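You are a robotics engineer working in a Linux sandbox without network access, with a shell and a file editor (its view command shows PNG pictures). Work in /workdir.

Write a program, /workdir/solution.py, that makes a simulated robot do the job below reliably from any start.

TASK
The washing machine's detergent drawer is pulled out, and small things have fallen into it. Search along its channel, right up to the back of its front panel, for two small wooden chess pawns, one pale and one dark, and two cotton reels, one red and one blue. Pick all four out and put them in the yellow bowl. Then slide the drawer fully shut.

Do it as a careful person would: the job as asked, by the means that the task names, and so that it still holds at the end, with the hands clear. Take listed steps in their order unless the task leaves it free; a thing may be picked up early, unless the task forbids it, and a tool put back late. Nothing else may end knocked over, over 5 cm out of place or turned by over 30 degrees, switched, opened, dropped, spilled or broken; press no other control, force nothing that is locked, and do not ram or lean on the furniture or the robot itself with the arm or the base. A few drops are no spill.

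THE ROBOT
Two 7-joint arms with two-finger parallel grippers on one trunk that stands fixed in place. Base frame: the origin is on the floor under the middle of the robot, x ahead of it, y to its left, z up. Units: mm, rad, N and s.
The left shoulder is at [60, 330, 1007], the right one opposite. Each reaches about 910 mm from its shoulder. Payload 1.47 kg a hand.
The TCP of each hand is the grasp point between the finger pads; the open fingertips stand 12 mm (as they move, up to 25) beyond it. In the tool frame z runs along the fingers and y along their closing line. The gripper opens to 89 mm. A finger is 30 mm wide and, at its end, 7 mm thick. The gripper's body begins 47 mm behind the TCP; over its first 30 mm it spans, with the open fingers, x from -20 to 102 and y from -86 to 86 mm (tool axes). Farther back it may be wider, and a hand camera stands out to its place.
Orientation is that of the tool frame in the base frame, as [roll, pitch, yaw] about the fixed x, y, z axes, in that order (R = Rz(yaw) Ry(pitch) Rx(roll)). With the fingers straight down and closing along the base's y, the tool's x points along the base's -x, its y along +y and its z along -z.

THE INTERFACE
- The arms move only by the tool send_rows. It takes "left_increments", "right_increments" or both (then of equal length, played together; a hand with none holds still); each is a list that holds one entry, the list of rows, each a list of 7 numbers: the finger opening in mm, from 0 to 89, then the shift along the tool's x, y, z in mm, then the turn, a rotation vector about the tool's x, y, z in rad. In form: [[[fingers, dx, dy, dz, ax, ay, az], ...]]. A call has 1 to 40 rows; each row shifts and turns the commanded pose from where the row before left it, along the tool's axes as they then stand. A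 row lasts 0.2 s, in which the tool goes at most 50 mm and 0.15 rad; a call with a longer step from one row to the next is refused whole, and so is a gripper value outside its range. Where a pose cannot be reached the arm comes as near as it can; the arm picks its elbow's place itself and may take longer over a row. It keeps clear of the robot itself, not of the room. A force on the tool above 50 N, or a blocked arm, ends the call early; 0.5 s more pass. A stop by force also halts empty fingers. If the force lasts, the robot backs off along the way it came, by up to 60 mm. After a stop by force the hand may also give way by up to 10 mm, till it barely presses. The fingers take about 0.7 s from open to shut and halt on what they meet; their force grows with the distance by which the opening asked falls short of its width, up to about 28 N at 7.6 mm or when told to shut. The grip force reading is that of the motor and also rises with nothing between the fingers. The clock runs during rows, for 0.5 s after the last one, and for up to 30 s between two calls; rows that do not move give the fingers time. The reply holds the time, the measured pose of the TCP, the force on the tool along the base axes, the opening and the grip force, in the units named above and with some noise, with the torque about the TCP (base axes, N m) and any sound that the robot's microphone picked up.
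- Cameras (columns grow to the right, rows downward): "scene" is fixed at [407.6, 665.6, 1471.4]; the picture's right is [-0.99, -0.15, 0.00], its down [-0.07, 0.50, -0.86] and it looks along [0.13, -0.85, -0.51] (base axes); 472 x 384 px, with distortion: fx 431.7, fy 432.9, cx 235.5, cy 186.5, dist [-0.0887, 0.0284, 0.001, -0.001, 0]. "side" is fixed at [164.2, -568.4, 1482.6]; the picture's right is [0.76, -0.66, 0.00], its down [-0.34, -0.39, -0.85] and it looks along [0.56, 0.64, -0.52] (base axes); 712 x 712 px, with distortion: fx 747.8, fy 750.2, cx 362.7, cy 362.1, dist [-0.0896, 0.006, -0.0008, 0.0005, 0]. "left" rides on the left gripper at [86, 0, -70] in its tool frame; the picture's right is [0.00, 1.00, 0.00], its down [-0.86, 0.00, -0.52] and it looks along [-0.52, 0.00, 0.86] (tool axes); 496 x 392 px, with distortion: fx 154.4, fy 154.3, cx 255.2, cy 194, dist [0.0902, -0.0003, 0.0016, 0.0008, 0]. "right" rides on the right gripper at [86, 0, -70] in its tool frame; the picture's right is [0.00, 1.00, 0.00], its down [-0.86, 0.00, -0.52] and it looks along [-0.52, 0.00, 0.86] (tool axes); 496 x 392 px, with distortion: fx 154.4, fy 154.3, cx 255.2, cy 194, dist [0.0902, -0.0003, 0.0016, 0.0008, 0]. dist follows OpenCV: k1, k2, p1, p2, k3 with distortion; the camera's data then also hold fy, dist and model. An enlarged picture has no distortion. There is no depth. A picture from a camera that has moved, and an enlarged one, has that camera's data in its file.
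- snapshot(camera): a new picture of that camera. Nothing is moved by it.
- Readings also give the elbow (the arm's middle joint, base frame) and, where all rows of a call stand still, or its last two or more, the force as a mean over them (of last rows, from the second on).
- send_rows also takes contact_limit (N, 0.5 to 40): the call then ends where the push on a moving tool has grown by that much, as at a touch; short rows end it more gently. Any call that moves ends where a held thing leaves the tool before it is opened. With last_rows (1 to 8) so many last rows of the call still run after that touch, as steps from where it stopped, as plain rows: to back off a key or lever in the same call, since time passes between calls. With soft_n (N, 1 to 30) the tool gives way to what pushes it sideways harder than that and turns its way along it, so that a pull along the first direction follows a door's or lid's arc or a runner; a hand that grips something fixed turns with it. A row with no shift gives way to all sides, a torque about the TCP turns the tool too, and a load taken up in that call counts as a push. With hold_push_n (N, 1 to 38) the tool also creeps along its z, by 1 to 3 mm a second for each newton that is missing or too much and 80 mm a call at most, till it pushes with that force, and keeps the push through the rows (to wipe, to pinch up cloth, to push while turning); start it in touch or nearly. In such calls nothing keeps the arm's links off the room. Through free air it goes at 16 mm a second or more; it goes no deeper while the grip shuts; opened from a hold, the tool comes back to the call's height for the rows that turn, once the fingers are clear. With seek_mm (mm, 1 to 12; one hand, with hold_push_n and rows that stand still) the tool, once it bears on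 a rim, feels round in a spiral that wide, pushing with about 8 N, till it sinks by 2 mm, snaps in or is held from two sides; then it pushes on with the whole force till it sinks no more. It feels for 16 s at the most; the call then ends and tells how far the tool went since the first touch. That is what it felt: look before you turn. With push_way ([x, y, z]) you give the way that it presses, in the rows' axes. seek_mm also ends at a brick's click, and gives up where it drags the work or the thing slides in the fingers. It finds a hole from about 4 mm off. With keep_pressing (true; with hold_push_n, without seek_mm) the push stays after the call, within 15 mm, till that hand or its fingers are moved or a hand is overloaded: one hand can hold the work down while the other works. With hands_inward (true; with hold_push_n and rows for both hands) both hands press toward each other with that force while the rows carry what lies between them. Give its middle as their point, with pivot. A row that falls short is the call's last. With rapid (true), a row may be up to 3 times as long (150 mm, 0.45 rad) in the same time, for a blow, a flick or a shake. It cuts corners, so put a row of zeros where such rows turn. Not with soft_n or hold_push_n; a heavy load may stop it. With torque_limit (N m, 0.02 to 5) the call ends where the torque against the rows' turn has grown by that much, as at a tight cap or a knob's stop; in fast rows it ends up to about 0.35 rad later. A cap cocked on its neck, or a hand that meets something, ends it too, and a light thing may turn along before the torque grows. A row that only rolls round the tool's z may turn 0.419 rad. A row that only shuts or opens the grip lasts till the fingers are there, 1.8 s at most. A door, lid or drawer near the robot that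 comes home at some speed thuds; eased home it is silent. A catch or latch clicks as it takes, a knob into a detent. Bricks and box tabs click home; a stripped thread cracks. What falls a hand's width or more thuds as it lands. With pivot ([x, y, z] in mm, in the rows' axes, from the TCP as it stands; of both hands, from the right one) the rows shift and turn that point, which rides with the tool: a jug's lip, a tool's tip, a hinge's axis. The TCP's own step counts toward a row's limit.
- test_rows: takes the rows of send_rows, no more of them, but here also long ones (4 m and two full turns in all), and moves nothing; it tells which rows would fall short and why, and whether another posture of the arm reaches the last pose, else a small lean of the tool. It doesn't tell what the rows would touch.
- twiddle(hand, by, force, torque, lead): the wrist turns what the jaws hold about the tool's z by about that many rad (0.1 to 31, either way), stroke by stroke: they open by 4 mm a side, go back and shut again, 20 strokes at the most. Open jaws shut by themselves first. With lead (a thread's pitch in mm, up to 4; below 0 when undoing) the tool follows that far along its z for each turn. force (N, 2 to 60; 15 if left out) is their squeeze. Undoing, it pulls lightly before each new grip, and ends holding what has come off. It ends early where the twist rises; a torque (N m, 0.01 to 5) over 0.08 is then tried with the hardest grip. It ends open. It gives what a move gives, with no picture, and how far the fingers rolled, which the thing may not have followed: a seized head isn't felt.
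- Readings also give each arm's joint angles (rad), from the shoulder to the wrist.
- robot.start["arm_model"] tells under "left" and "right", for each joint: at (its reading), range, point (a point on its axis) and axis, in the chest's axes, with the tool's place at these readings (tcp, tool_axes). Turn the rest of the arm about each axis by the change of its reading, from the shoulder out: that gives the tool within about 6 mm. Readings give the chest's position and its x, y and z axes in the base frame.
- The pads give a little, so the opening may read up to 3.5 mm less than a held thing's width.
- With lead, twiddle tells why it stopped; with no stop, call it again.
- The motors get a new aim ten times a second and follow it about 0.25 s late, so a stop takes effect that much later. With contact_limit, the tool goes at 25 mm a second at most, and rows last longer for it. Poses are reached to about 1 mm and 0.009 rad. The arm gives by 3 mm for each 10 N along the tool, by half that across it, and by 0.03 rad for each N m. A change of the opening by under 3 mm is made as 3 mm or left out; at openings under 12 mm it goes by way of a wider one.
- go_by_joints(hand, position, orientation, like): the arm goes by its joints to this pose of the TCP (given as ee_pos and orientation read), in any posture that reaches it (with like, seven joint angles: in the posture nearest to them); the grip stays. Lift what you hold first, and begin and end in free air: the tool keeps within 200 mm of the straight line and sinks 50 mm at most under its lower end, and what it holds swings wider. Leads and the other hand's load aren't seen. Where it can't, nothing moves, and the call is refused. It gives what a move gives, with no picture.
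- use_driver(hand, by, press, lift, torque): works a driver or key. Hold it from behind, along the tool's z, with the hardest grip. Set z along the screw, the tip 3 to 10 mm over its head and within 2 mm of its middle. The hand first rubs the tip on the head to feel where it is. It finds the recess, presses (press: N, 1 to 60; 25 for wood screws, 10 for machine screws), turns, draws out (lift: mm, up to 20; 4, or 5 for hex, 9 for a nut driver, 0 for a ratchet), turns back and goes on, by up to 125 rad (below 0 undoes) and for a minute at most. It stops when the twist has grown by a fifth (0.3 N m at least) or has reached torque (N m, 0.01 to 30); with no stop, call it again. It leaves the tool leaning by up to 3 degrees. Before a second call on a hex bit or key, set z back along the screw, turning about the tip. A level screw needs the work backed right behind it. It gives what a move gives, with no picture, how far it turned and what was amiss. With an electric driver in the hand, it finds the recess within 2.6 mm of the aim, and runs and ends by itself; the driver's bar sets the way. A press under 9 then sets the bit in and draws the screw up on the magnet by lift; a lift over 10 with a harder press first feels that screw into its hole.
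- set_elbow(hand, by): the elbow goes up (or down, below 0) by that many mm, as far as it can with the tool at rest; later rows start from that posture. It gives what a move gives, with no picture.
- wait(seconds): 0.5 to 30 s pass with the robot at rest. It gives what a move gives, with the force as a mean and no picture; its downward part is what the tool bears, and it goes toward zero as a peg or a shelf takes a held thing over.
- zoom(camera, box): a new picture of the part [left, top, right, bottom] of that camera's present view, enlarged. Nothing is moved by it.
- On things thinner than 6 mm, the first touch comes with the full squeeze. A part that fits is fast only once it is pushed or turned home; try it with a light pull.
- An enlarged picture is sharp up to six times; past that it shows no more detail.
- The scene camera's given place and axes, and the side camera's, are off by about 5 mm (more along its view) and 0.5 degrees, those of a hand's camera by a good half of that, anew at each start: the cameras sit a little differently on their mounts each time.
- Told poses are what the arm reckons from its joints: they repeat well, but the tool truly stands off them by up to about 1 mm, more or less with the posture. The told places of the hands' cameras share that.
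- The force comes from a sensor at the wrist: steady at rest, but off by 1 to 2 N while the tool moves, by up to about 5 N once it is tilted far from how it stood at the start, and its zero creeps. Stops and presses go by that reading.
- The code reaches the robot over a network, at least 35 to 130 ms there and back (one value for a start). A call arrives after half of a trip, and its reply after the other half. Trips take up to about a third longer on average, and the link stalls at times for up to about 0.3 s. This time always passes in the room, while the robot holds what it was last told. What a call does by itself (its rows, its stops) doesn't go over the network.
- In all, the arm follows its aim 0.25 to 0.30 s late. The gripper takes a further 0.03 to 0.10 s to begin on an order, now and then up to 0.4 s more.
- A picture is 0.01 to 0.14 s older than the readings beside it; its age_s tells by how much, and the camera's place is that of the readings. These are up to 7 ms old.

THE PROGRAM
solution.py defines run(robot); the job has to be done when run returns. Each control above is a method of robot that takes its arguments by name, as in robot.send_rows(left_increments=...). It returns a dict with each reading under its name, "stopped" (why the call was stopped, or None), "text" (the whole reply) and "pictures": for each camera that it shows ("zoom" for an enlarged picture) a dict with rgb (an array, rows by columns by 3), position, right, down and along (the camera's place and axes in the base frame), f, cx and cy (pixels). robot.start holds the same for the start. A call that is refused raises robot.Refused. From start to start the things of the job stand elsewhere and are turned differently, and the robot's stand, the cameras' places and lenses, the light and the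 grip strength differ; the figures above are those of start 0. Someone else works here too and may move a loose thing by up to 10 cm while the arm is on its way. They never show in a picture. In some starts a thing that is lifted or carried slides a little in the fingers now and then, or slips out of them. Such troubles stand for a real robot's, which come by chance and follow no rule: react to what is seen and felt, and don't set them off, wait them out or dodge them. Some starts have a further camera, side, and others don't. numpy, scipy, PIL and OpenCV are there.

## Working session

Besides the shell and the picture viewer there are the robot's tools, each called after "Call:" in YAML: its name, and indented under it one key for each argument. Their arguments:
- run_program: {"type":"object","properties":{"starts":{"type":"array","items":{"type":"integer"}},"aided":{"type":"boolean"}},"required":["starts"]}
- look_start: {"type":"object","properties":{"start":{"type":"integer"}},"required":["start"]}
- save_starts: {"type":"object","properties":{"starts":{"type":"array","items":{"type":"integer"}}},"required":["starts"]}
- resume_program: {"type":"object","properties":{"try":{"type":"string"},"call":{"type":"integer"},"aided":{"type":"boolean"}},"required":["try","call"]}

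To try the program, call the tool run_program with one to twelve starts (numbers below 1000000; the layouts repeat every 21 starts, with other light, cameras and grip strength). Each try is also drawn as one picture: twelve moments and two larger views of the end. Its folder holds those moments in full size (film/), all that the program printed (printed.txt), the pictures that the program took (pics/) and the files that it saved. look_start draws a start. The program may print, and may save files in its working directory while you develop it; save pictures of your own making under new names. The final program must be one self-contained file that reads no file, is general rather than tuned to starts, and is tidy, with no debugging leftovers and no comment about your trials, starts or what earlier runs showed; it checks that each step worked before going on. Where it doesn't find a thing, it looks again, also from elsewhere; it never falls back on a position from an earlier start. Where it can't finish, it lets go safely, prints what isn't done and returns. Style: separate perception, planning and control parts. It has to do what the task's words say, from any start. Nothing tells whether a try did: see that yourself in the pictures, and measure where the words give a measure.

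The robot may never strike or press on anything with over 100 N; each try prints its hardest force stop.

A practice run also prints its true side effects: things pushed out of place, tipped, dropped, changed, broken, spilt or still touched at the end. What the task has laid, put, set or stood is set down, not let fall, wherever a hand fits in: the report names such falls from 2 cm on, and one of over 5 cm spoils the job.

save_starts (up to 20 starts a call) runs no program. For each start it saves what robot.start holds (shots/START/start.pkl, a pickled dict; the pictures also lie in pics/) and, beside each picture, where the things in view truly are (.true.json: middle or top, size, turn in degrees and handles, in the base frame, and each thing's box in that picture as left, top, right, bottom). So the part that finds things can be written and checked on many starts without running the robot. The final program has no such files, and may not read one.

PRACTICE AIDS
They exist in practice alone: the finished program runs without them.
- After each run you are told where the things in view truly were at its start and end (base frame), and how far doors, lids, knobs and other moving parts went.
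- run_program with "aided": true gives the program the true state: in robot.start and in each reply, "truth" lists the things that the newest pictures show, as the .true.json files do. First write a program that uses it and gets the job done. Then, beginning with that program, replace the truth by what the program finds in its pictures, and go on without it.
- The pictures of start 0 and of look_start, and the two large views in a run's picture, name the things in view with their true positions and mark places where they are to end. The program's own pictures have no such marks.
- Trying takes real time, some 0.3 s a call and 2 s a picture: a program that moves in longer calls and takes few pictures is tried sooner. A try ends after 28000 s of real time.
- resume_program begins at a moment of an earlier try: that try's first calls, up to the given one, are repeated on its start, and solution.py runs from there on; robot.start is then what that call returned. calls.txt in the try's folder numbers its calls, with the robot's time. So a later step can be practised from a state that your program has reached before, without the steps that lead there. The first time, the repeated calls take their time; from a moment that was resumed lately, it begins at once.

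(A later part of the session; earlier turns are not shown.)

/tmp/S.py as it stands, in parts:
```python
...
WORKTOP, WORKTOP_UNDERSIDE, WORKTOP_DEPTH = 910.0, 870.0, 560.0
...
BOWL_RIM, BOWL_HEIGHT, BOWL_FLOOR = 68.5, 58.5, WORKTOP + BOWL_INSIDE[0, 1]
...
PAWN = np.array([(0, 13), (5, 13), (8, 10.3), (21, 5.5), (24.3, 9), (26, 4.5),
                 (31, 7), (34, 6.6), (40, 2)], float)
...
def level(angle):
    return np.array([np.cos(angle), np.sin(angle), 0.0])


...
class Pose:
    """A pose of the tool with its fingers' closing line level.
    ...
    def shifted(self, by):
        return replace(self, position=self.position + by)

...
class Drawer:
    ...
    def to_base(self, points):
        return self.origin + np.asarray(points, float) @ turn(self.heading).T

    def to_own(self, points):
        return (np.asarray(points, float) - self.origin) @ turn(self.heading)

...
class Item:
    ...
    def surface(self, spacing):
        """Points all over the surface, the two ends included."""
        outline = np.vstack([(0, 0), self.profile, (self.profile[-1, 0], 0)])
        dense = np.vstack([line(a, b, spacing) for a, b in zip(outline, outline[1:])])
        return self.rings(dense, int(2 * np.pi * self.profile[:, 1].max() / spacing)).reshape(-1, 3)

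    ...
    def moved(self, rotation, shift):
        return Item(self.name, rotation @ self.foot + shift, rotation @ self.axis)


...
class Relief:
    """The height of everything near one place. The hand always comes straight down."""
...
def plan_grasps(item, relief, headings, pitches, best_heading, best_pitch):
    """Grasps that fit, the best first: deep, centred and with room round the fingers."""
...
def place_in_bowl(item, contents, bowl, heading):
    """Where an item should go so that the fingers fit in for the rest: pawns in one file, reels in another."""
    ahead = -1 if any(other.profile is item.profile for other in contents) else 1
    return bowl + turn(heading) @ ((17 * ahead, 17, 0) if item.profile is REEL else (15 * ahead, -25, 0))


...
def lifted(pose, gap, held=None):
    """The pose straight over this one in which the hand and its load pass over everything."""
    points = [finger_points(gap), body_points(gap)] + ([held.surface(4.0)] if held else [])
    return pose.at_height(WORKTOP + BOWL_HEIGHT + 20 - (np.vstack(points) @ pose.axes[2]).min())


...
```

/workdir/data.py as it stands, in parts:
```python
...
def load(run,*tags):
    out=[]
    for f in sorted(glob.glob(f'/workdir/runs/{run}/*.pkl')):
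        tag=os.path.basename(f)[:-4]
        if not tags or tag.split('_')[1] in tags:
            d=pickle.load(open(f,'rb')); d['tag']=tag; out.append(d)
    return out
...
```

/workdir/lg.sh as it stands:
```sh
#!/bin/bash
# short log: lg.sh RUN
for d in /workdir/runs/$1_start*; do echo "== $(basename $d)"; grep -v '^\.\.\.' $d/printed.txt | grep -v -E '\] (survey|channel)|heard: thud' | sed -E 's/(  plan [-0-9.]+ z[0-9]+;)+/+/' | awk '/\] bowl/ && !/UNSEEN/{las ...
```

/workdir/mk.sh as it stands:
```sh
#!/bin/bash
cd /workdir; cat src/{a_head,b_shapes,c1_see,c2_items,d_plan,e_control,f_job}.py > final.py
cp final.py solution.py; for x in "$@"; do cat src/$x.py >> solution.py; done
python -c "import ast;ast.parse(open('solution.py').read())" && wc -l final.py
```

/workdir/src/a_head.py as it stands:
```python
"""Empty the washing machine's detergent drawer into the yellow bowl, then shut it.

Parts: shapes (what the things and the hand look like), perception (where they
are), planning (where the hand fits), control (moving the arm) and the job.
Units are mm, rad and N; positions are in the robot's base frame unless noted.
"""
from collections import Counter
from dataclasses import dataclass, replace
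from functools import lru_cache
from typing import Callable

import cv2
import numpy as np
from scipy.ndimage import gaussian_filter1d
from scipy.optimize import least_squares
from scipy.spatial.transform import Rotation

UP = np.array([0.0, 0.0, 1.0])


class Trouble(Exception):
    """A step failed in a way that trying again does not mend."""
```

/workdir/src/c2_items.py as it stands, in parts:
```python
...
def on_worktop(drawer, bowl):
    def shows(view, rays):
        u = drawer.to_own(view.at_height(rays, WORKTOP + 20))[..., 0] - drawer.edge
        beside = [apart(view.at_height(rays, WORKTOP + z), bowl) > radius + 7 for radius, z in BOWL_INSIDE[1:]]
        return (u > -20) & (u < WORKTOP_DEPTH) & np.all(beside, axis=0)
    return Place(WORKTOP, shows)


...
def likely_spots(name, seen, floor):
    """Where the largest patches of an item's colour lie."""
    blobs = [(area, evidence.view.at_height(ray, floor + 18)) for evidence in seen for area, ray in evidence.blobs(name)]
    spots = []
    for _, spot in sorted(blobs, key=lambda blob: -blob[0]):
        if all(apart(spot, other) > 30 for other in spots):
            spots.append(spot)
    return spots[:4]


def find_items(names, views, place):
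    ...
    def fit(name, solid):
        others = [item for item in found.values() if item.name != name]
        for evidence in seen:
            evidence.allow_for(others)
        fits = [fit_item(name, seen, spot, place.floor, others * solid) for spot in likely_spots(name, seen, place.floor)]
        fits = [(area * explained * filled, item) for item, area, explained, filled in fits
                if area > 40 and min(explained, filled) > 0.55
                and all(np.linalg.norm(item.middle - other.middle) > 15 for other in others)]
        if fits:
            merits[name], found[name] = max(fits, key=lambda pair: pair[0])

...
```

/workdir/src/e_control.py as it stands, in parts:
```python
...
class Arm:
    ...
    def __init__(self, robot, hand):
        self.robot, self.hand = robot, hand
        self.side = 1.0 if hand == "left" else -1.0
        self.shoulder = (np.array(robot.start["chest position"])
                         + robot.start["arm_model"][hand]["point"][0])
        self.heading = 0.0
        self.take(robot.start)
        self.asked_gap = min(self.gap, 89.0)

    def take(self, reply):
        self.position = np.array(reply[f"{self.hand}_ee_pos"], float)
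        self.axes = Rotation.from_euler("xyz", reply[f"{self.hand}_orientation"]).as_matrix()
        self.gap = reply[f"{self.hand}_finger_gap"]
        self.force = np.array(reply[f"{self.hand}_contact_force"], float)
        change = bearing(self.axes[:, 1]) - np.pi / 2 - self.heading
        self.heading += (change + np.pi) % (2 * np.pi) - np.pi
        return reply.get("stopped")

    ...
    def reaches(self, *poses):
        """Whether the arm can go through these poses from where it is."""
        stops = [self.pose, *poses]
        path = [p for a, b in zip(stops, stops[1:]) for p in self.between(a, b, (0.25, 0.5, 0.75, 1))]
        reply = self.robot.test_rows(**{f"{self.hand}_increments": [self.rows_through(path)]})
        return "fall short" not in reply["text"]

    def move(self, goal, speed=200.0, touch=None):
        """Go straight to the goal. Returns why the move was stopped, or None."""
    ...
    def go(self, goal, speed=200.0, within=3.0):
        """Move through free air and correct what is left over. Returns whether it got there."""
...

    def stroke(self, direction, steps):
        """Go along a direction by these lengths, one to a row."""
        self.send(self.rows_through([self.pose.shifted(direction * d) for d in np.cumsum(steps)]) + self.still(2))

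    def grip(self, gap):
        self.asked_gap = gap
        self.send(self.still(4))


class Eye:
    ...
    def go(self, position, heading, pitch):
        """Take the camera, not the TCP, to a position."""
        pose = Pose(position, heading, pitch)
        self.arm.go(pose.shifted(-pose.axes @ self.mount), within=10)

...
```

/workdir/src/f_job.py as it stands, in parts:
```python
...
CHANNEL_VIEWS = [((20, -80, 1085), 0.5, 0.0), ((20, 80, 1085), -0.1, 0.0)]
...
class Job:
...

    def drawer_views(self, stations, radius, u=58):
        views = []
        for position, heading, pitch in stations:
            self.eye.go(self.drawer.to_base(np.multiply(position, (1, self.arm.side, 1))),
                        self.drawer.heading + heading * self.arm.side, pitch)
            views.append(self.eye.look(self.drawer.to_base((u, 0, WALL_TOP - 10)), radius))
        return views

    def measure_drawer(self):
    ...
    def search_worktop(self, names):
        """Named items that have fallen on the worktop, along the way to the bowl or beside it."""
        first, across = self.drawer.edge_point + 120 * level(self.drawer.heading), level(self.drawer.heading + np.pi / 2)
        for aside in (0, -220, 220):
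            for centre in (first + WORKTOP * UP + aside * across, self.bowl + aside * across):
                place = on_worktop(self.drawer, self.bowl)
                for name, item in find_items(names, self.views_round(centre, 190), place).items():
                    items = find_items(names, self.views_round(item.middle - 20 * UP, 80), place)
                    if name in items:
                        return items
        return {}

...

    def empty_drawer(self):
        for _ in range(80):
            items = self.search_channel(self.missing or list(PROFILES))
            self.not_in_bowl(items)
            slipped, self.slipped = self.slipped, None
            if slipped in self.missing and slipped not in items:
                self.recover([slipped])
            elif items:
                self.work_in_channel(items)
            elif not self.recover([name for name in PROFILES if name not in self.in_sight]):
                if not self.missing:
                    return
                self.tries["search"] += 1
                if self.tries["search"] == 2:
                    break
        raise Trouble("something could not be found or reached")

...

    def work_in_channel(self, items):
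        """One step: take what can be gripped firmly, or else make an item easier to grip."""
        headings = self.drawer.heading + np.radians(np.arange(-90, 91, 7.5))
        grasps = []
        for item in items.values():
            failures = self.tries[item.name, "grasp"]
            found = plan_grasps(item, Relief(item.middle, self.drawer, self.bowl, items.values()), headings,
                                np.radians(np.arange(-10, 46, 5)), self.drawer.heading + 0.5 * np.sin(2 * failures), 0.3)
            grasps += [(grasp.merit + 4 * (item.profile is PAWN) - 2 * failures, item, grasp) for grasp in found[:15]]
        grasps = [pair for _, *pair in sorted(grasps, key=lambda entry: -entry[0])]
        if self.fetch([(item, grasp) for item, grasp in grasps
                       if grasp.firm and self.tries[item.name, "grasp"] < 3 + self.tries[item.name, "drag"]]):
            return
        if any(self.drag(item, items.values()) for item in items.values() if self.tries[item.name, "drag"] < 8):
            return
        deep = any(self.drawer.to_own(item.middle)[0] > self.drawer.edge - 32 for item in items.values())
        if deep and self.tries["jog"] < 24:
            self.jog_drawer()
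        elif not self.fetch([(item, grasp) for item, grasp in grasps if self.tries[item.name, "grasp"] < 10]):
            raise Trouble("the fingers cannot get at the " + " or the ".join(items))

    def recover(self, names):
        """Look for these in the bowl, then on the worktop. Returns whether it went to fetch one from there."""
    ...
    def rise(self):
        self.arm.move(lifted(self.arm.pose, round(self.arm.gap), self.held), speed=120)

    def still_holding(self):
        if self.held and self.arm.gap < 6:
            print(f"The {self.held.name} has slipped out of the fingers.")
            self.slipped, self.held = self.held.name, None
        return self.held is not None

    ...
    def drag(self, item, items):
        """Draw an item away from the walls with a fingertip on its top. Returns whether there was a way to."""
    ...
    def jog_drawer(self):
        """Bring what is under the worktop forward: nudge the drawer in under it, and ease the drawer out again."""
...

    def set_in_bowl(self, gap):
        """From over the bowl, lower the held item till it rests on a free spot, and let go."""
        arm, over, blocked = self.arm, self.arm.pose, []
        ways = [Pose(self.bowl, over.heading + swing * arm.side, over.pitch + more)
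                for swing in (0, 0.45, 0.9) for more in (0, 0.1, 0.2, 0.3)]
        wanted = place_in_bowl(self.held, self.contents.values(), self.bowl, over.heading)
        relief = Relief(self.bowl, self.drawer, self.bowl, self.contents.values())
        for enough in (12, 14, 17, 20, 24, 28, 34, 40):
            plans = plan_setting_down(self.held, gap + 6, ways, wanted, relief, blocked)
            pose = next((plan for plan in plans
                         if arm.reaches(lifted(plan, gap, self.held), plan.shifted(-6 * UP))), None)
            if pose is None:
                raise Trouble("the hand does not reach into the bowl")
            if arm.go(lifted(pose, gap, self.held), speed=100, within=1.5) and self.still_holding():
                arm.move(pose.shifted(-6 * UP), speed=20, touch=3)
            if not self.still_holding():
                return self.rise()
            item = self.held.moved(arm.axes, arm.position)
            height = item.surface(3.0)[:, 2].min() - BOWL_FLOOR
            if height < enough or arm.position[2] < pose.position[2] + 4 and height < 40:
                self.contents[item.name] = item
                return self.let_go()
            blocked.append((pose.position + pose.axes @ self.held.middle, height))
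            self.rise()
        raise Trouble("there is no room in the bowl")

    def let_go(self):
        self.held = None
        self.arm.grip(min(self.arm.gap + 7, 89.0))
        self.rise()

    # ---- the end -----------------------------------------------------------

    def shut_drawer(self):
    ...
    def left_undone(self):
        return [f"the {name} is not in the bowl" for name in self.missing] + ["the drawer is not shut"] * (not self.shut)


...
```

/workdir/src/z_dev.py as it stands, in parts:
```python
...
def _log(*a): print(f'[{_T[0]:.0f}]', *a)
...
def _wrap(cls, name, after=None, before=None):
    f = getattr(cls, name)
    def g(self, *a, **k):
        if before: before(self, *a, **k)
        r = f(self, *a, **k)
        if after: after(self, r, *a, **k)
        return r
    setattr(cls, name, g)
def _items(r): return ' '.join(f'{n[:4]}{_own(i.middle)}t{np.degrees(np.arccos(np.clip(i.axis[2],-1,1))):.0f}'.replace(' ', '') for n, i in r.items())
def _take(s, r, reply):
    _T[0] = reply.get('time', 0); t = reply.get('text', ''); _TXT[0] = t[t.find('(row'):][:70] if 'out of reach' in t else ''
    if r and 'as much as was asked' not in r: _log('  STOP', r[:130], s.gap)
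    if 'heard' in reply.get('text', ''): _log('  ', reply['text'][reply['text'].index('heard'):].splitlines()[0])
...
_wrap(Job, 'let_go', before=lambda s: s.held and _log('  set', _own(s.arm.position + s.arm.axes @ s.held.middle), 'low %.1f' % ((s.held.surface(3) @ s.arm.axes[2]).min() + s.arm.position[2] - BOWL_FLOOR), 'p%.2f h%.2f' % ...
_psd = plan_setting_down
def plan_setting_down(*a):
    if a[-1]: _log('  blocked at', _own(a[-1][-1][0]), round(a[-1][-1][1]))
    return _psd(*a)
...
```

```bash
cd /workdir && python - <<'E'
p='src/f_job.py'; s=open(p).read()
a=s.index('    def set_in_bowl'); b=s.index('    def let_go')
s=s[:a]+'''    def set_in_bowl(self, gap):
        """From over the bowl, lower the held item onto a free spot. Let go unless another one promises to be lower."""
        arm, over, blocked, height = self.arm, self.arm.pose, [], np.inf
        ways = [Pose(self.bowl, over.heading + swing * arm.side, over.pitch + more)
                for swing in (-0.45, 0, 0.45, 0.9) for more in (0, 0.1, 0.2, 0.3)]
        wanted = place_in_bowl(self.held, self.contents.values(), self.bowl, over.heading)
        relief = Relief(self.bowl, self.drawer, self.bowl, self.contents.values())
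        for low_enough in (14, 16, 19, 22, 26, 30, 35, 40, 46):
            plans = plan_setting_down(self.held, gap + 4, ways, wanted, relief, blocked)
            for promised, pose in plans:
                if arm.reaches(lifted(pose, gap, self.held), pose.shifted(-6 * UP)):
                    break
            else:
                raise Trouble("the hand does not reach into the bowl")
            if height < min(promised + 4, 44):
                break
            if blocked:
                self.rise()
            if arm.go(lifted(pose, gap, self.held), speed=100, within=1.5) and self.still_holding():
                arm.move(pose.shifted(-6 * UP), speed=20, touch=3)
            if not self.still_holding():
                return self.rise()
            item = self.held.moved(arm.axes, arm.position)
            height = item.surface(3.0)[:, 2].min() - BOWL_FLOOR
            if height < low_enough:
                break
            blocked.append((pose.position + pose.axes @ self.held.middle, height))
        else:
            raise Trouble("there is no room in the bowl")
        self.contents[item.name] = item
        self.let_go()

'''+s[b:]
old=s[s.index('        if any(self.drag(item, items.values())'):s.index('            self.jog_drawer()')]
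s=s.replace(old,'''        room = {name: self.drawer.edge - self.drawer.to_own(item.middle)[0] for name, item in items.items()}
        may_jog = self.tries["jog"] < 24
        if any(self.drag(item, items.values()) for name, item in items.items()
               if self.tries[name, "drag"] < 8 and (room[name] > 26 or not may_jog)):
            return
        if may_jog and min(room.values()) < 32:
''')
s=s.replace('''    def drawer_views(self, stations, radius, u=58):
        views = []
        for position, heading, pitch in stations:
            self.eye.go(self.drawer.to_base(np.multiply(position, (1, self.arm.side, 1))),
                        self.drawer.heading + heading * self.arm.side, pitch)
''','''    def drawer_views(self, stations, radius, u=58):
        views = []
        for position, heading, pitch in stations:
            self.eye.go(self.drawer.to_base(np.multiply(position, (1, self.arm.side, 1))),
                        self.drawer.heading + heading * self.arm.side, pitch)
            if (position, heading, pitch) == CHANNEL_VIEWS[0]:
                self.arm.keep_posture()
''')
open(p,'w').write(s)

p='src/e_control.py'; s=open(p).read()
s=s.replace('''        self.heading = 0.0
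        self.take(robot.start)''','''        self.heading, self.home = 0.0, None
        self.take(robot.start)''')
s=s.replace('''        self.force = np.array(reply[f"{self.hand}_contact_force"], float)
''','''        self.joints = reply[f"{self.hand}_joint angles"]
''')
s=s.replace('''    def stroke(self''','''    def keep_posture(self):
        """To be called at a pose that the arm keeps coming back to: undoes the elbow's drift since the first time."""
        if self.home is None:
            self.home = {"position": self.position.tolist(), "like": [float(angle) for angle in self.joints],
                         "orientation": Rotation.from_matrix(self.axes).as_euler("xyz").tolist()}
        elif np.abs(np.subtract(self.joints, self.home["like"])).max() > 0.3:
            with suppress(self.robot.Refused):
                self.take(self.robot.go_by_joints(hand=self.hand, **self.home))

    def stroke(self''')
open(p,'w').write(s)
p='src/a_head.py'; s=open(p).read()
s=s.replace('from dataclasses','from contextlib import suppress\nfrom dataclasses'); open(p,'w').write(s)
p='src/z_dev.py'; s=open(p).read()
s=s.replace("def _take(s, r, reply):\n","def _take(s, r, reply):\n    s.force = np.array(reply[f'{s.hand}_contact_force'], float)\n")
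s=s.replace("_psd = plan","""def _kp0(s): s._j = np.array(s.joints)
def _kp(s, r):
    d = s._j - s.home['like']
    if not d.any(): _log('  joints', np.round(s._j, 2).tolist())
    elif np.abs(d).max() > 0.3: _log('  drift', np.round(d, 1).tolist(), '->', np.round(np.abs(np.subtract(s.joints, s.home['like'])).max(), 2))
_wrap(Arm, 'keep_posture', _kp, _kp0)
_psd = plan""")
open(p,'w').write(s)
E
grep -n '\.force' src/[a-f]*.py; ./mk.sh z_dev
```

```text
1348 final.py
```

Call:
run_program:
  starts: [20,22]

```text
start 20: the program ran to its end; ended at 303 s after 189 calls; force stops 0; side effects: none; picture: runs/021_start20/film.png
truly, at the start (base frame, mm): chess pawn middle [423.0, -69.0, 780.0], turned -126.0 degrees; cereal bowl middle [768.0, -18.0, 940.0], turned 83.0 degrees; chess pawn middle [433.0, -16.0, 780.0], turned -87.0 degrees; cotton reel middle [479.0, -69.0, 784.0], turned -87.0 degrees; cotton reel middle [476.0, -9.0, 784.0], turned -87.0 degrees; detergent drawer middle [433.0, -39.0, 780.0], slid to 130.0 (shut 0.0, open 130.0)
truly, at the end (base frame, mm): chess pawn middle [755.0, -44.0, 940.0], turned -124.0 degrees; cereal bowl middle [768.0, -19.0, 940.0], turned 83.0 degrees; chess pawn middle [784.0, -38.0, 937.0], turned -60.0 degrees; cotton reel middle [784.0, -2.0, 941.0], turned -49.0 degrees; cotton reel middle [750.0, -4.0, 941.0], turned -107.0 degrees; detergent drawer middle [563.0, -32.0, 780.0], slid to -0.0 (shut 0.0, open 130.0); washing machine delay button middle [524.0, -225.0, 752.0], slid to -0.0 (shut 0.0, open 2.0); washing machine speed button middle [528.0, -289.0, 752.0], slid to -0.0 (shut 0.0, open 2.0); washing machine start button middle [531.0, -354.0, 752.0], slid to -0.0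 (shut 0.0, open 2.0)
truly, parts that move: detergent drawer slides from 0 (shut) to 130 (open) mm: 130 at the start, -0 to 130 on the way, -0 at the end; washing machine delay button slides from 0 (shut) to 2 (open) mm: -0 at the start, -0 to -0 on the way, -0 at the end; washing machine speed button slides from 0 (shut) to 2 (open) mm: -0 at the start, -0 to -0 on the way, -0 at the end; washing machine start button slides from 0 (shut) to 2 (open) mm: -0 at the start, -0 to -0 on the way, -0 at the end; washing machine programme dial turns from 0 (shut) to 315 (open) degrees: 0 at the start, 0 to 0 on the way, 0 at the end; washer door turns from 0 (shut) to 125 (open) degrees: 0 at the start, 0 to 0 on the way, 0 at the end; kitchen tap lever turns from 0 (shut) to 28 (open) degrees: -0 at the start, -0 to -0 on the way, -0 at the end
...........................................................................................................................................................................................................................................................................................................................................................................................................................................................................................................................................................................................................................................................................................................................................................................................................................................................................................................................................................................................................................................................................................................................................................................................................................................................................................................................................................................................................................................................................................................................................................................................................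........................................................................................................................................................................................................................................................................................................................................................................................................................................................................................................................................................................................................................................................................................................................................................................................................................................................................................................................................................................................

start 22: the program ran to its end; ended at 552 s after 312 calls; force stops 0; side effects: none; picture: runs/021_start22/film.png
truly, at the start (base frame, mm): chess pawn middle [336.0, 112.0, 780.0], turned -91.0 degrees; cereal bowl middle [855.0, 100.0, 940.0], turned 142.0 degrees; chess pawn middle [335.0, 185.0, 780.0], turned 112.0 degrees; cotton reel middle [378.0, 106.0, 784.0], turned -91.0 degrees; cotton reel middle [379.0, 166.0, 784.0], turned -91.0 degrees; detergent drawer middle [335.0, 139.0, 780.0], slid to 130.0 (shut 0.0, open 130.0); washing machine delay button middle [412.0, -52.0, 752.0], slid to -0.0 (shut 0.0, open 2.0)
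truly, at the end (base frame, mm): chess pawn middle [875.0, 81.0, 941.0], turned -99.0 degrees; cereal bowl middle [853.0, 98.0, 940.0], turned 143.0 degrees; chess pawn middle [845.0, 74.0, 937.0], turned 110.0 degrees; cotton reel middle [841.0, 114.0, 941.0], turned -94.0 degrees; cotton reel middle [873.0, 105.0, 941.0], turned -159.0 degrees; detergent drawer middle [465.0, 137.0, 780.0], slid to -0.0 (shut 0.0, open 130.0); washing machine delay button middle [412.0, -52.0, 752.0], slid to -0.0 (shut 0.0, open 2.0); washing machine speed button middle [411.0, -117.0, 752.0], slid to -0.0 (shut 0.0, open 2.0); laundry capsule middle [464.0, -478.0, 944.0], turned -91.0 degrees; laundry capsule middle [463.0, -528.0, 944.0], turned -91.0 degrees; laundry capsule middle [464.0, -478.0, 924.0], turned -91.0 degrees; fabric softener bottle middle [602.0, -460.0, 1045.0], turned -101.0 degrees; laundry capsule tub middle [487.0, -503.0, 952.0], turned -91.0 degrees; laundry capsule middle [510.0, -479.0, 924.0], turned -91.0 degrees; laundry capsule middle [509.0, -529.0, 924.0], turned -91.0 degrees
truly, parts that move: detergent drawer slides from 0 (shut) to 130 (open) mm: 130 at the start, -0 to 130 on the way, -0 at the end; washing machine delay button slides from 0 (shut) to 2 (open) mm: -0 at the start, -0 to -0 on the way, -0 at the end; washing machine speed button slides from 0 (shut) to 2 (open) mm: -0 at the start, -0 to -0 on the way, -0 at the end; washing machine start button slides from 0 (shut) to 2 (open) mm: -0 at the start, -0 to -0 on the way, -0 at the end; washer door turns from 0 (shut) to 125 (open) degrees: 0 at the start, 0 to 0 on the way, 0 at the end; washing machine programme dial turns from 0 (shut) to 315 (open) degrees: 0 at the start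, 0 to 0 on the way, 0 at the end; kitchen tap lever turns from 0 (shut) to 28 (open) degrees: -0 at the start, -0 to -0 on the way, -0 at the end
.............................................................................................................................................................................................................................................................................................................................................................................................................................................................................................................................................................................................................................................................................................................................................................................................................................................................................................................................................................................................................................................................................................................................................................................................................................................................................................................................................................................................................................................................................................................................................................................................................................................................................................................................................................................................................................................................................................................................................................................................................................................................................................................................................................................................................................................................................................................................................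......................................................................................................................................................................................................................................................
```

```bash
cd /workdir && ./lg.sh 021; grep channel runs/021_start22/printed.txt | cut -c1-140
```

```text
== 021_start20
[29]   joints [-0.35, 0.63, 1.37, 1.56, -0.62, 1.46, -1.65]
[32] right drawer [432.3 -38.4] 3.8 112.6 cal [-2.2 -3.7  7.6 -3.8  1.1  1. ]
[58] pick dark pawn h0 p10 c4.0 w18.0 b10.5 16.7
[74]   set [376, -21, 940] low 0.1 p0.40 h0.53 16.7 [-0.9 -0.3  0.4]
[108] pick pale pawn h0 p0 c4.0 w18.0 b9.0 17.3
[123]   set [349, -22, 940] low -0.0 p0.40 h0.07 17.3 [-0.4  0.4  0.6]
[159] pick red reel h-38 p15 c3.0 w30.0 b9.0 29.5
[174]   set [378, 19, 944] low 0.1 p0.51 h0.06 29.5 [-0.1  0.1  0.1]
[210] PICK FAILED blue reel h38 p15 c3.0 w30.0 b10.5 36.7
[233] pick blue reel h22 p15 c4.0 w30.0 b15.0 29.2
[247]   set [346, 17, 943] low -0.2 p0.40 h0.08 29.2 [-0.5 -0.4  0.2]
[256] bowl 29 [364, 1, 910] dark[378,-19,937]t0 pale[359,-22,937]t0 red[383,18,942]t5 blue[349,17,941]t0 
[297]   shut gap 1.7 True
Done: both pawns and both reels are in the bowl, and the drawer is shut.
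== 021_start22
[27]   joints [1.14, -0.25, -0.48, 2.13, -0.12, 1.24, -1.94]
[30] left drawer [334.1 139.7] -0.9 112.6 cal [ 1.   3.2 -4.9 -0.4  0.3  0.6]
[55] pick pale pawn h0 p10 c4.0 w18.0 b10.5 16.8
[72]   set [568, -52, 942] low 1.2 p0.69 h-0.38 16.8 [ 0.2  0.1 -0.1]
[87]   drift [-1.2, -0.0, 1.1, -0.0, 0.3, -0.0, -0.2] -> 0.04
[108] pick blue reel h38 p15 c3.0 w30.0 b10.5 29.2
[127]   set [568, -10, 945] low -0.4 p0.71 h-0.39 29.2 [0.4 0.1 0.6]
[143]   drift [-1.2, -0.0, 1.0, -0.0, 0.3, 0.0, -0.2] -> 0.04
[164] PICK FAILED red reel h-38 p15 c3.0 w30.0 b9.0 36.8
[193] drag dark pawn
[199]   drift [0.4, -0.1, -0.3, -0.0, -0.1, 0.0, 0.1] -> 0.04
[219] pick dark pawn h0 p10 c3.0 w18.0 b9.4 17.2
[237]   set [538, -57, 946] low 5.2 p0.70 h-0.38 17.2 [ 0.2  0.1 -0.3]
[252]   drift [-0.8, 0.0, 0.8, -0.0, 0.2, -0.0, -0.2] -> 0.04
[291] JOG
[295]   drift [0.5, -0.1, -0.4, -0.0, -0.2, 0.0, 0.1] -> 0.04
[333] JOG
[337]   drift [0.5, -0.1, -0.4, -0.0, -0.2, 0.0, 0.1] -> 0.03
[375] JOG
[379]   drift [0.5, -0.1, -0.4, -0.0, -0.2, 0.0, 0.1] -> 0.04
[421] JOG
[425]   drift [0.4, -0.1, -0.4, -0.0, -0.2, 0.0, 0.1] -> 0.04
[464] JOG
[468]   drift [0.4, -0.1, -0.4, -0.0, -0.1, 0.0, 0.1] -> 0.03
[486] pick red reel h0 p20 c3.0 w30.0 b8.6 29.6
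[502]   set [530, -15, 944] low -0.5 p0.60 h0.06 29.6 [ 0.3 -0.2  0.4]
[510] bowl 41 [549, -31, 910] pale[570,-47,943]t28 blue[569,-23,941]t0 dark[543,-55,937]t0 red[538,-14,941]t0 
[546]   shut gap 0.9 True
Done: both pawns and both reels are in the bowl, and the drawer is shut.
[37] channel 9 112.6 pale[31,-25,780]t0 blue[74,30,784]t0 red[74,-30,784]t0 dark[29,49,780]t0
[90] channel 14 112.6 blue[74,30,784]t0 red[74,-30,784]t0 dark[29,49,780]t0
[146] channel 19 112.6 red[74,-30,784]t0 dark[29,49,780]t0
[171] channel 21 112.6 red[147,7,784]t0 dark[29,49,780]t0
[202] channel 23 112.6 red[147,7,784]t0 dark[35,32,780]t0
[255] channel 28 112.6 red[146,7,784]t0
[298] channel 30 112.6 red[138,7,784]t0
[339] channel 32 112.6 red[127,7,784]t0
[381] channel 34 112.6 red[117,7,784]t0
[427] channel 36 112.6 red[107,7,784]t0
[471] channel 38 112.6 red[97,7,784]t0
[522] channel 45 112.6 
```

```bash
cd /workdir && awk 'length>118{print FILENAME": "FNR": "length}' src/[a-f]*.py; python -m pyflakes final.py 2>&1 | head; python - <<'E'
import ast,re,collections
src=open('final.py').read(); t=ast.parse(src)
names=[n.name for n in ast.walk(t) if isinstance(n,(ast.FunctionDef,ast.ClassDef))]
for n in t.body:
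    if isinstance(n,ast.Assign):
        names+= [x.id for x in ast.walk(n.targets[0]) if isinstance(x,ast.Name)]
    if isinstance(n,(ast.Import,ast.ImportFrom)): names+=[a.asname or a.name for a in n.names]
print([n for n in names if len(re.findall(r'\b'+n+r'\b',src))<2])
print([a for a in set(re.findall(r'self\.(\w+)',src)) if len(re.findall(r'\.'+a+r'\b',src))<2 and a not in names])
E
```

```text
src/c2_items.py: 156: 121
src/c2_items.py: 172: 122
src/f_job.py: 135: 121
src/f_job.py: 175: 121
src/f_job.py: 322: 119
src/f_job.py: 390: 121
python3.13: No module named pyflakes
[]
['TURN_SPEED', 'ROW_TIME', 'clearance']
```

```bash
cd /workdir && python - <<'E'
def sub(p,*pairs):
    s=open(p).read()
    for a,b in pairs:
        assert s.count(a)==1,(p,a,s.count(a)); s=s.replace(a,b)
    open(p,'w').write(s)
sub('src/c2_items.py',
('''floor + 18)) for evidence in seen for area''','''floor + 18))
             for evidence in seen for area'''),
('''others * solid) for spot in''','''others * solid)
                for spot in'''))
sub('src/f_job.py',
('''        first, across = self.drawer.edge_point + 120 * level(self.drawer.heading), level(self.drawer.heading + np.pi / 2)
        for aside in (0, -220, 220):
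            for centre in (first + WORKTOP * UP + aside * across, self.bowl + aside * across):
                place = on_worktop(self.drawer, self.bowl)
''','''        place, across = on_worktop(self.drawer, self.bowl), level(self.drawer.heading + np.pi / 2)
        for aside in (0, -220, 220):
            for centre in (self.drawer.to_base((self.drawer.edge + 120, aside, WORKTOP)), self.bowl + aside * across):
'''),
('''            elif not self.recover([name''','''            elif self.missing and self.tries["jog for the unseen"] < 3 * self.tries["search"]:
                self.tries["jog for the unseen"] += 1
                self.jog_drawer()
            elif not self.recover([name'''),
('''self.tries["search"] == 2''','''self.tries["search"] == 3'''),
('''    def empty_drawer(self):
''','''    def empty_drawer(self):
        """Look, take one step and look again, till the bowl has all four items and the channel none."""
'''),
('''    def work_in_channel(self, items):
        """One step: take what can be gripped firmly, or else make an item easier to grip."""
        headings = self.drawer.heading + np.radians(np.arange(-90, 91, 7.5))
        grasps = []
        for item in items.values():
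            failures = self.tries[item.name, "grasp"]
            found = plan_grasps(item, Relief(item.middle, self.drawer, self.bowl, items.values()), headings,
                                np.radians(np.arange(-10, 46, 5)), self.drawer.heading + 0.5 * np.sin(2 * failures), 0.3)
            grasps += [(grasp.merit + 4 * (item.profile is PAWN) - 2 * failures, item, grasp) for grasp in found[:15]]
        grasps = [pair for _, *pair in sorted(grasps, key=lambda entry: -entry[0])]
''','''    def grasps_in_channel(self, items):
        """Pairs of item and grasp, the best first. Pawns are preferred: they need more room in the bowl."""
        headings = self.drawer.heading + np.radians(np.arange(-90, 91, 7.5))
        pitches, rated = np.radians(np.arange(-10, 46, 5)), []
        for item in items:
            failures = self.tries[item.name, "grasp"]
            grasps = plan_grasps(item, Relief(item.middle, self.drawer, self.bowl, items), headings, pitches,
                                 self.drawer.heading + 0.5 * np.sin(2 * failures), 0.3)
            rated += [(grasp.merit + 4 * (item.profile is PAWN) - 2 * failures, item, grasp) for grasp in grasps[:15]]
        return [(item, grasp) for _, item, grasp in sorted(rated, key=lambda entry: -entry[0])]

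    def work_in_channel(self, items):
        """One step: take what can be gripped firmly, or else make an item easier to grip."""
        grasps = self.grasps_in_channel(items.values())
'''),
('''"""From over the bowl, lower the held item onto a free spot. Let go unless another one promises to be lower."""''',
 '''"""Lower the held item onto a free spot in the bowl. Let go unless another spot promises to be lower."""'''),
('''        return [f"the {name} is not in the bowl" for name in self.missing] + ["the drawer is not shut"] * (not self.shut)
''','''        undone = [f"the {name} is not in the bowl" for name in self.missing]
        return undone if self.shut else undone + ["the drawer is not shut"]
'''))
sub('src/z_dev.py',("elif np.abs(d).max() > 0.3:","elif np.abs(np.subtract(s.joints, s.home['like'])).max() > 0.3 or np.abs(d).max() > 1.3:"),
("if not d.any(): _log('  joints', np.round(s._j, 2).tolist())","if not d.any(): pass"))
E
./mk.sh z_dev; python - <<'E'
import json,glob
f=sorted(glob.glob('/workdir/shots/*/pics/*left.true.json')+glob.glob('/workdir/shots/*/*left.true.json'))
print(len(f))
if f:
    d=json.load(open(f[0])); print([t for t in (d if isinstance(d,list) else d.get('things',[])) if 'drawer' in t['name']])
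E
grep -h -o -E '(dark|pale|red|blue)\[(9[0-9]|1[0-9][0-9]),[-0-9]+,7[0-9]+\]t[0-9]+' runs/0*/printed.txt | sort -u | tr '\n' ' '
```

```text
1358 final.py
40
[{'name': 'detergent drawer', 'centre': [458.0, 3.0, 780.0], 'handles': [[398.0, 9.0, 756.0]], 'moves': 'slides', 'axis': [-0.99, 0.11, 0.0], 'now': 130.0, 'shut_open': [0.0, 130.0], 'box': [169, 146, 230, 200]}]
blue[100,-32,784]t0 blue[100,-41,784]t0 blue[101,-40,785]t3 blue[102,-39,784]t0 blue[104,-34,784]t0 blue[106,-28,784]t0 blue[108,32,784]t0 blue[110,-31,784]t0 blue[111,-40,785]t3 blue[116,-28,784]t0 blue[117,32,784]t0 blue[120,-32,784]t0 blue[122,-40,784]t0 blue[127,32,784]t0 blue[131,-40,784]t0 blue[132,-31,784]t0 blue[132,-39,785]t3 blue[133,-39,785]t3 blue[137,33,784]t0 blue[138,32,784]t0 blue[138,33,784]t0 blue[139,32,784]t0 blue[139,33,784]t0 blue[143,-32,784]t0 blue[144,-31,784]t0 blue[144,-32,784]t0 blue[90,-41,784]t0 blue[90,24,784]t0 blue[91,-40,784]t0 blue[91,-41,784]t0 blue[93,-33,784]t0 blue[93,-35,784]t0 blue[94,-35,784]t0 blue[94,-42,784]t0 blue[96,-28,784]t0 blue[96,-33,784]t0 blue[96,-39,784]t0 blue[96,-41,785]t3 blue[97,-41,788]t4 blue[98,-34,784]t0 blue[98,32,784]t0 blue[99,-33,784]t0 dark[109,-6,780]t0 dark[117,-6,780]t0 dark[118,-5,780]t0 dark[118,-6,780]t0 dark[98,-5,780]t0 pale[106,-41,780]t0 pale[115,-40,780]t0 pale[95,-40,780]t0 red[107,7,784]t0 red[117,7,784]t0 red[127,7,784]t0 red[138,7,784]t0 red[146,7,784]t0 red[147,7,784]t0 red[97,7,784]t0 
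```

Call:
run_program:
  starts: [29]

```text
start 29: the program ran to its end; ended at 328 s after 215 calls; force stops 0; side effects: none; picture: runs/022_start29/film.png
truly, at the start (base frame, mm): chess pawn middle [410.0, -41.0, 780.0], turned 26.0 degrees; cereal bowl middle [829.0, 23.0, 940.0], turned -167.0 degrees; chess pawn middle [420.0, 52.0, 780.0], turned 163.0 degrees; cotton reel middle [468.0, -28.0, 784.0], turned -94.0 degrees; cotton reel middle [472.0, 32.0, 784.0], turned -94.0 degrees; detergent drawer middle [426.0, 7.0, 780.0], slid to 130.0 (shut 0.0, open 130.0)
truly, at the end (base frame, mm): chess pawn middle [834.0, -2.0, 940.0], turned 42.0 degrees; cereal bowl middle [826.0, 23.0, 940.0], turned -167.0 degrees; chess pawn middle [812.0, 3.0, 940.0], turned -170.0 degrees; cotton reel middle [813.0, 38.0, 941.0], turned -38.0 degrees; cotton reel middle [848.0, 30.0, 941.0], turned -156.0 degrees; detergent drawer middle [556.0, -1.0, 780.0], slid to -0.0 (shut 0.0, open 130.0); washing machine delay button middle [493.0, -188.0, 752.0], slid to -0.0 (shut 0.0, open 2.0); washing machine speed button middle [489.0, -252.0, 752.0], slid to -0.0 (shut 0.0, open 2.0); washing machine start button middle [485.0, -317.0, 752.0], slid to -0.0 (shut 0.0, open 2.0)
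truly, parts that move: detergent drawer slides from 0 (shut) to 130 (open) mm: 130 at the start, -0 to 130 on the way, -0 at the end; washing machine delay button slides from 0 (shut) to 2 (open) mm: -0 at the start, -0 to -0 on the way, -0 at the end; washing machine speed button slides from 0 (shut) to 2 (open) mm: -0 at the start, -0 to -0 on the way, -0 at the end; washing machine start button slides from 0 (shut) to 2 (open) mm: -0 at the start, -0 to -0 on the way, -0 at the end; washer door turns from 0 (shut) to 125 (open) degrees: 0 at the start, 0 to 0 on the way, 0 at the end; kitchen tap lever turns from 0 (shut) to 28 (open) degrees: -0 at the start, -0 to -0 on the way, -0 at the end; tap spout turns from 0 (shut) to 85 (open) degrees: 0 at the start, 0 to 0 on the way, 0 at the end; washing machine programme dial turns from 0 (shut) to 315 (open) degrees: 0 at the start, 0 to 0 on the way, 0 at the end
............................................................................................................................................................................................................................................................................................................................................................................................................................................................................................................................................................................................................................................................................................................................................................................................................................................................................................................................................................................................................................................................................................................................................................................................................................................................................................................................................................................................................................................................................................................................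.......................................................................................................................................................................................................................................................................................................................................................................................................................................................................................................................................................................................................................................................................................................................................................................................................................................................................................................................................................................................................................................................................
```

Call:
run_program:
  starts: [21,23,25,26,27,28,30,31,32,33,35,39]

```text
start 21: the program ran to its end; ended at 267 s after 180 calls; force stops 0; side effects: none; picture: runs/023_start21/film.png
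truly, at the start (base frame, mm): chess pawn middle [443.0, -27.0, 780.0], turned -121.0 degrees; cereal bowl middle [791.0, 4.0, 940.0], turned -159.0 degrees; chess pawn middle [454.0, 22.0, 780.0], turned -178.0 degrees; cotton reel middle [498.0, -34.0, 784.0], turned -96.0 degrees; cotton reel middle [505.0, 26.0, 784.0], turned -96.0 degrees; detergent drawer middle [458.0, 3.0, 780.0], slid to 130.0 (shut 0.0, open 130.0)
truly, at the end (base frame, mm): chess pawn middle [772.0, -12.0, 937.0], turned -70.0 degrees; cereal bowl middle [791.0, 4.0, 940.0], turned -159.0 degrees; chess pawn middle [806.0, -19.0, 940.0], turned 160.0 degrees; cotton reel middle [780.0, 22.0, 941.0], turned -76.0 degrees; cotton reel middle [811.0, 15.0, 941.0], turned -150.0 degrees; detergent drawer middle [587.0, -11.0, 780.0], slid to -0.0 (shut 0.0, open 130.0); washing machine delay button middle [517.0, -195.0, 752.0], slid to -0.0 (shut 0.0, open 2.0); washing machine speed button middle [510.0, -260.0, 752.0], slid to -0.0 (shut 0.0, open 2.0); washing machine start button middle [503.0, -324.0, 752.0], slid to -0.0 (shut 0.0, open 2.0)
truly, parts that move: detergent drawer slides from 0 (shut) to 130 (open) mm: 130 at the start, -0 to 130 on the way, -0 at the end; washing machine delay button slides from 0 (shut) to 2 (open) mm: -0 at the start, -0 to -0 on the way, -0 at the end; washing machine speed button slides from 0 (shut) to 2 (open) mm: -0 at the start, -0 to -0 on the way, -0 at the end; washing machine start button slides from 0 (shut) to 2 (open) mm: -0 at the start, -0 to -0 on the way, -0 at the end; washer door turns from 0 (shut) to 125 (open) degrees: 0 at the start, 0 to 0 on the way, 0 at the end; kitchen tap lever turns from 0 (shut) to 28 (open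) degrees: -0 at the start, -0 to -0 on the way, -0 at the end; tap spout turns from 0 (shut) to 85 (open) degrees: 0 at the start, 0 to 0 on the way, 0 at the end; washing machine programme dial turns from 0 (shut) to 315 (open) degrees: 0 at the start, 0 to 0 on the way, 0 at the end
.................................................................................................................................................................................................................................................................................................................................................................................................................................................................................................................................................................................................................................................................................................................................................................................................................................................................................................................................................................................................................................................................................................................................................................................................................................................................................................................................................................................................................................................................................................................................................................................................................................................................................................................................................................................................................................................................................................................................................................................................................................................................................................................................................................................................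..................................................................................................................................................................................................................................................................................................................................................................................................

start 23: the program ran to its end; ended at 275 s after 177 calls; force stops 0; side effects: none; picture: runs/023_start23/film.png
truly, at the start (base frame, mm): chess pawn middle [383.0, 27.0, 780.0], turned -89.0 degrees; cereal bowl middle [760.0, 58.0, 940.0], turned -12.0 degrees; chess pawn middle [382.0, 77.0, 780.0], turned -89.0 degrees; cotton reel middle [426.0, 23.0, 784.0], turned -89.0 degrees; cotton reel middle [425.0, 83.0, 784.0], turned -89.0 degrees; detergent drawer middle [381.0, 55.0, 780.0], slid to 130.0 (shut 0.0, open 130.0)
truly, at the end (base frame, mm): chess pawn middle [748.0, 39.0, 937.0], turned -91.0 degrees; cereal bowl middle [760.0, 57.0, 940.0], turned -11.0 degrees; chess pawn middle [774.0, 35.0, 940.0], turned -117.0 degrees; cotton reel middle [746.0, 75.0, 941.0], turned -79.0 degrees; cotton reel middle [779.0, 69.0, 941.0], turned -155.0 degrees; detergent drawer middle [511.0, 57.0, 780.0], slid to -0.0 (shut 0.0, open 130.0); washing machine delay button middle [465.0, -134.0, 752.0], slid to -0.0 (shut 0.0, open 2.0); washing machine speed button middle [466.0, -199.0, 752.0], slid to -0.0 (shut 0.0, open 2.0); washing machine start button middle [468.0, -264.0, 752.0], slid to -0.0 (shut 0.0, open 2.0)
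truly, parts that move: detergent drawer slides from 0 (shut) to 130 (open) mm: 130 at the start, -0 to 130 on the way, -0 at the end; washing machine delay button slides from 0 (shut) to 2 (open) mm: -0 at the start, -0 to -0 on the way, -0 at the end; washing machine speed button slides from 0 (shut) to 2 (open) mm: -0 at the start, -0 to -0 on the way, -0 at the end; washing machine start button slides from 0 (shut) to 2 (open) mm: -0 at the start, -0 to -0 on the way, -0 at the end; washer door turns from 0 (shut) to 125 (open) degrees: 0 at the start, 0 to 0 on the way, 0 at the end; kitchen tap lever turns from 0 (shut) to 28 (open) degrees: -0 at the start, -0 to -0 on the way, -0 at the end; tap spout turns from 0 (shut) to 85 (open) degrees: 0 at the start, 0 to 0 on the way, 0 at the end; washing machine programme dial turns from 0 (shut) to 315 (open) degrees: 0 at the start, 0 to 0 on the way, 0 at the end
............................................................................................................................................................................................................................................................................................................................................................................................................................................................................................................................................................................................................................................................................................................................................................................................................................................................................................................................................................................................................................................................................................................................................................................................................................................................................................................................................................................................................................................................................................................................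.......................................................................................................................................................................................................................................................................................................................................................................................................................................................................................................................................................................................................................................................................................................................................................................................................................................................................................................................................................................................................................................................................

start 25: the program ran to its end; ended at 259 s after 141 calls; force stops 0; side effects: none; picture: runs/023_start25/film.png
truly, at the start (base frame, mm): chess pawn middle [343.0, 104.0, 780.0], turned -85.0 degrees; cereal bowl middle [584.0, 105.0, 940.0], turned -86.0 degrees; chess pawn middle [339.0, 154.0, 780.0], turned -85.0 degrees; cotton reel middle [386.0, 103.0, 784.0], turned -85.0 degrees; cotton reel middle [381.0, 163.0, 784.0], turned -85.0 degrees; detergent drawer middle [339.0, 131.0, 780.0], slid to 130.0 (shut 0.0, open 130.0)
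truly, at the end (base frame, mm): chess pawn middle [568.0, 87.0, 939.0], turned -97.0 degrees; cereal bowl middle [584.0, 105.0, 940.0], turned -86.0 degrees; chess pawn middle [598.0, 84.0, 937.0], turned -75.0 degrees; cotton reel middle [597.0, 112.0, 941.0], turned 8.0 degrees; cotton reel middle [570.0, 123.0, 941.0], turned -153.0 degrees; detergent drawer middle [469.0, 142.0, 780.0], slid to -0.0 (shut 0.0, open 130.0); washing machine delay button middle [435.0, -52.0, 752.0], slid to -0.0 (shut 0.0, open 2.0); washing machine speed button middle [440.0, -116.0, 752.0], slid to -0.0 (shut 0.0, open 2.0); washing machine start button middle [445.0, -181.0, 752.0], slid to -0.0 (shut 0.0, open 2.0); laundry capsule middle [528.0, -470.0, 944.0], turned -85.0 degrees; laundry capsule middle [532.0, -520.0, 944.0], turned -85.0 degrees; laundry capsule middle [528.0, -470.0, 924.0], turned -85.0 degrees; laundry capsule tub middle [553.0, -493.0, 952.0], turned -85.0 degrees
truly, parts that move: detergent drawer slides from 0 (shut) to 130 (open) mm: 130 at the start, -0 to 130 on the way, -0 at the end; washing machine delay button slides from 0 (shut) to 2 (open) mm: -0 at the start, -0 to -0 on the way, -0 at the end; washing machine speed button slides from 0 (shut) to 2 (open) mm: -0 at the start, -0 to -0 on the way, -0 at the end; washer door turns from 0 (shut) to 125 (open) degrees: 0 at the start, 0 to 0 on the way, 0 at the end; washing machine programme dial turns from 0 (shut) to 315 (open) degrees: 0 at the start, 0 to 0 on the way, 0 at the end; washing machine start button slides from 0 (shut) to 2 (open) mm: -0 at the start, -0 to -0 on the way, -0 at the end
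................................................................................................................................................................................................................................................................................................................................................................................................................................................................................................................................................................................................................................................................................................................................................................................................................................................................................................................................................................................................................................................................................................................................................................................................................................................................................................................................................................................................................................................................................................................................................................................................................................................................................................................................................................................................................................................................................................................................................................................................................................................................................................................................................................................................................................................................................................................................................................................................................................................................................................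...................................................................................................

start 26: the program ran to its end; ended at 262 s after 139 calls; force stops 0; side effects: none; picture: runs/023_start26/film.png
truly, at the start (base frame, mm): chess pawn middle [352.0, 78.0, 780.0], turned -88.0 degrees; cereal bowl middle [628.0, 161.0, 940.0], turned -92.0 degrees; chess pawn middle [351.0, 128.0, 780.0], turned -88.0 degrees; cotton reel middle [395.0, 75.0, 784.0], turned -88.0 degrees; cotton reel middle [394.0, 135.0, 784.0], turned -88.0 degrees; detergent drawer middle [350.0, 106.0, 780.0], slid to 130.0 (shut 0.0, open 130.0)
truly, at the end (base frame, mm): chess pawn middle [639.0, 142.0, 937.0], turned -113.0 degrees; cereal bowl middle [627.0, 161.0, 940.0], turned -92.0 degrees; chess pawn middle [613.0, 142.0, 940.0], turned -87.0 degrees; cotton reel middle [636.0, 170.0, 941.0], turned 1.0 degrees; cotton reel middle [608.0, 174.0, 944.0], turned -145.0 degrees; detergent drawer middle [480.0, 109.0, 780.0], slid to -0.0 (shut 0.0, open 130.0); washing machine delay button middle [435.0, -82.0, 752.0], slid to -0.0 (shut 0.0, open 2.0); washing machine speed button middle [437.0, -147.0, 752.0], slid to -0.0 (shut 0.0, open 2.0); laundry capsule middle [505.0, -506.0, 944.0], turned -88.0 degrees; washing machine start button middle [439.0, -212.0, 752.0], slid to -0.0 (shut 0.0, open 2.0); laundry capsule middle [505.0, -506.0, 924.0], turned -88.0 degrees; laundry capsule middle [507.0, -556.0, 944.0], turned -88.0 degrees; laundry capsule tub middle [529.0, -530.0, 952.0], turned -88.0 degrees; fabric softener bottle middle [643.0, -482.0, 1045.0], turned -98.0 degrees
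truly, parts that move: detergent drawer slides from 0 (shut) to 130 (open) mm: 130 at the start, -0 to 130 on the way, -0 at the end; washing machine delay button slides from 0 (shut) to 2 (open) mm: -0 at the start, -0 to -0 on the way, -0 at the end; washing machine speed button slides from 0 (shut) to 2 (open) mm: -0 at the start, -0 to -0 on the way, -0 at the end; washing machine start button slides from 0 (shut) to 2 (open) mm: -0 at the start, -0 to -0 on the way, -0 at the end; washer door turns from 0 (shut) to 125 (open) degrees: 0 at the start, 0 to 0 on the way, 0 at the end; washing machine programme dial turns from 0 (shut) to 315 (open) degrees: 0 at the start, 0 to 0 on the way, 0 at the end; kitchen tap lever turns from 0 (shut) to 28 (open) degrees: -0 at the start, -0 to -0 on the way, -0 at the end; tap spout turns from 0 (shut) to 85 (open) degrees: 0 at the start, 0 to 0 on the way, 0 at the end
............................................................................................................................................................................................................................................................................................................................................................................................................................................................................................................................................................................................................................................................................................................................................................................................................................................................................................................................................................................................................................................................................................................................................................................................................................................................................................................................................................................................................................................................................................................................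.......................................................................................................................................................................................................................................................................................................................................................................................................................................................................................................................................................................................................................................................................................................................................................................................................................................................................................................................................................................................................................................................................

start 27: the program ran to its end; ended at 293 s after 182 calls; force stops 0; side effects: none; picture: runs/023_start27/film.png
truly, at the start (base frame, mm): chess pawn middle [326.0, -36.0, 780.0], turned -93.0 degrees; cereal bowl middle [791.0, -77.0, 940.0], turned 178.0 degrees; chess pawn middle [329.0, 14.0, 780.0], turned -93.0 degrees; cotton reel middle [369.0, -43.0, 784.0], turned -93.0 degrees; cotton reel middle [372.0, 17.0, 784.0], turned -93.0 degrees; detergent drawer middle [327.0, -8.0, 780.0], slid to 130.0 (shut 0.0, open 130.0)
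truly, at the end (base frame, mm): chess pawn middle [777.0, -98.0, 937.0], turned -92.0 degrees; cereal bowl middle [791.0, -77.0, 940.0], turned 178.0 degrees; chess pawn middle [805.0, -98.0, 937.0], turned -57.0 degrees; cotton reel middle [776.0, -62.0, 941.0], turned -72.0 degrees; cotton reel middle [809.0, -63.0, 944.0], turned -107.0 degrees; detergent drawer middle [456.0, -16.0, 780.0], slid to -0.0 (shut 0.0, open 130.0); washing machine delay button middle [396.0, -203.0, 752.0], slid to -0.0 (shut 0.0, open 2.0); washing machine speed button middle [393.0, -268.0, 752.0], slid to -0.0 (shut 0.0, open 2.0); washing machine start button middle [389.0, -333.0, 752.0], slid to -0.0 (shut 0.0, open 2.0)
truly, parts that move: detergent drawer slides from 0 (shut) to 130 (open) mm: 130 at the start, -0 to 130 on the way, -0 at the end; washing machine delay button slides from 0 (shut) to 2 (open) mm: -0 at the start, -0 to -0 on the way, -0 at the end; washing machine speed button slides from 0 (shut) to 2 (open) mm: -0 at the start, -0 to -0 on the way, -0 at the end; washing machine start button slides from 0 (shut) to 2 (open) mm: -0 at the start, -0 to -0 on the way, -0 at the end; washing machine programme dial turns from 0 (shut) to 315 (open) degrees: 0 at the start, 0 to 0 on the way, 0 at the end; washer door turns from 0 (shut) to 125 (open) degrees: 0 at the start, 0 to 0 on the way, 0 at the end; kitchen tap lever turns from 0 (shut) to 28 (open) degrees: -0 at the start, -0 to -0 on the way, -0 at the end
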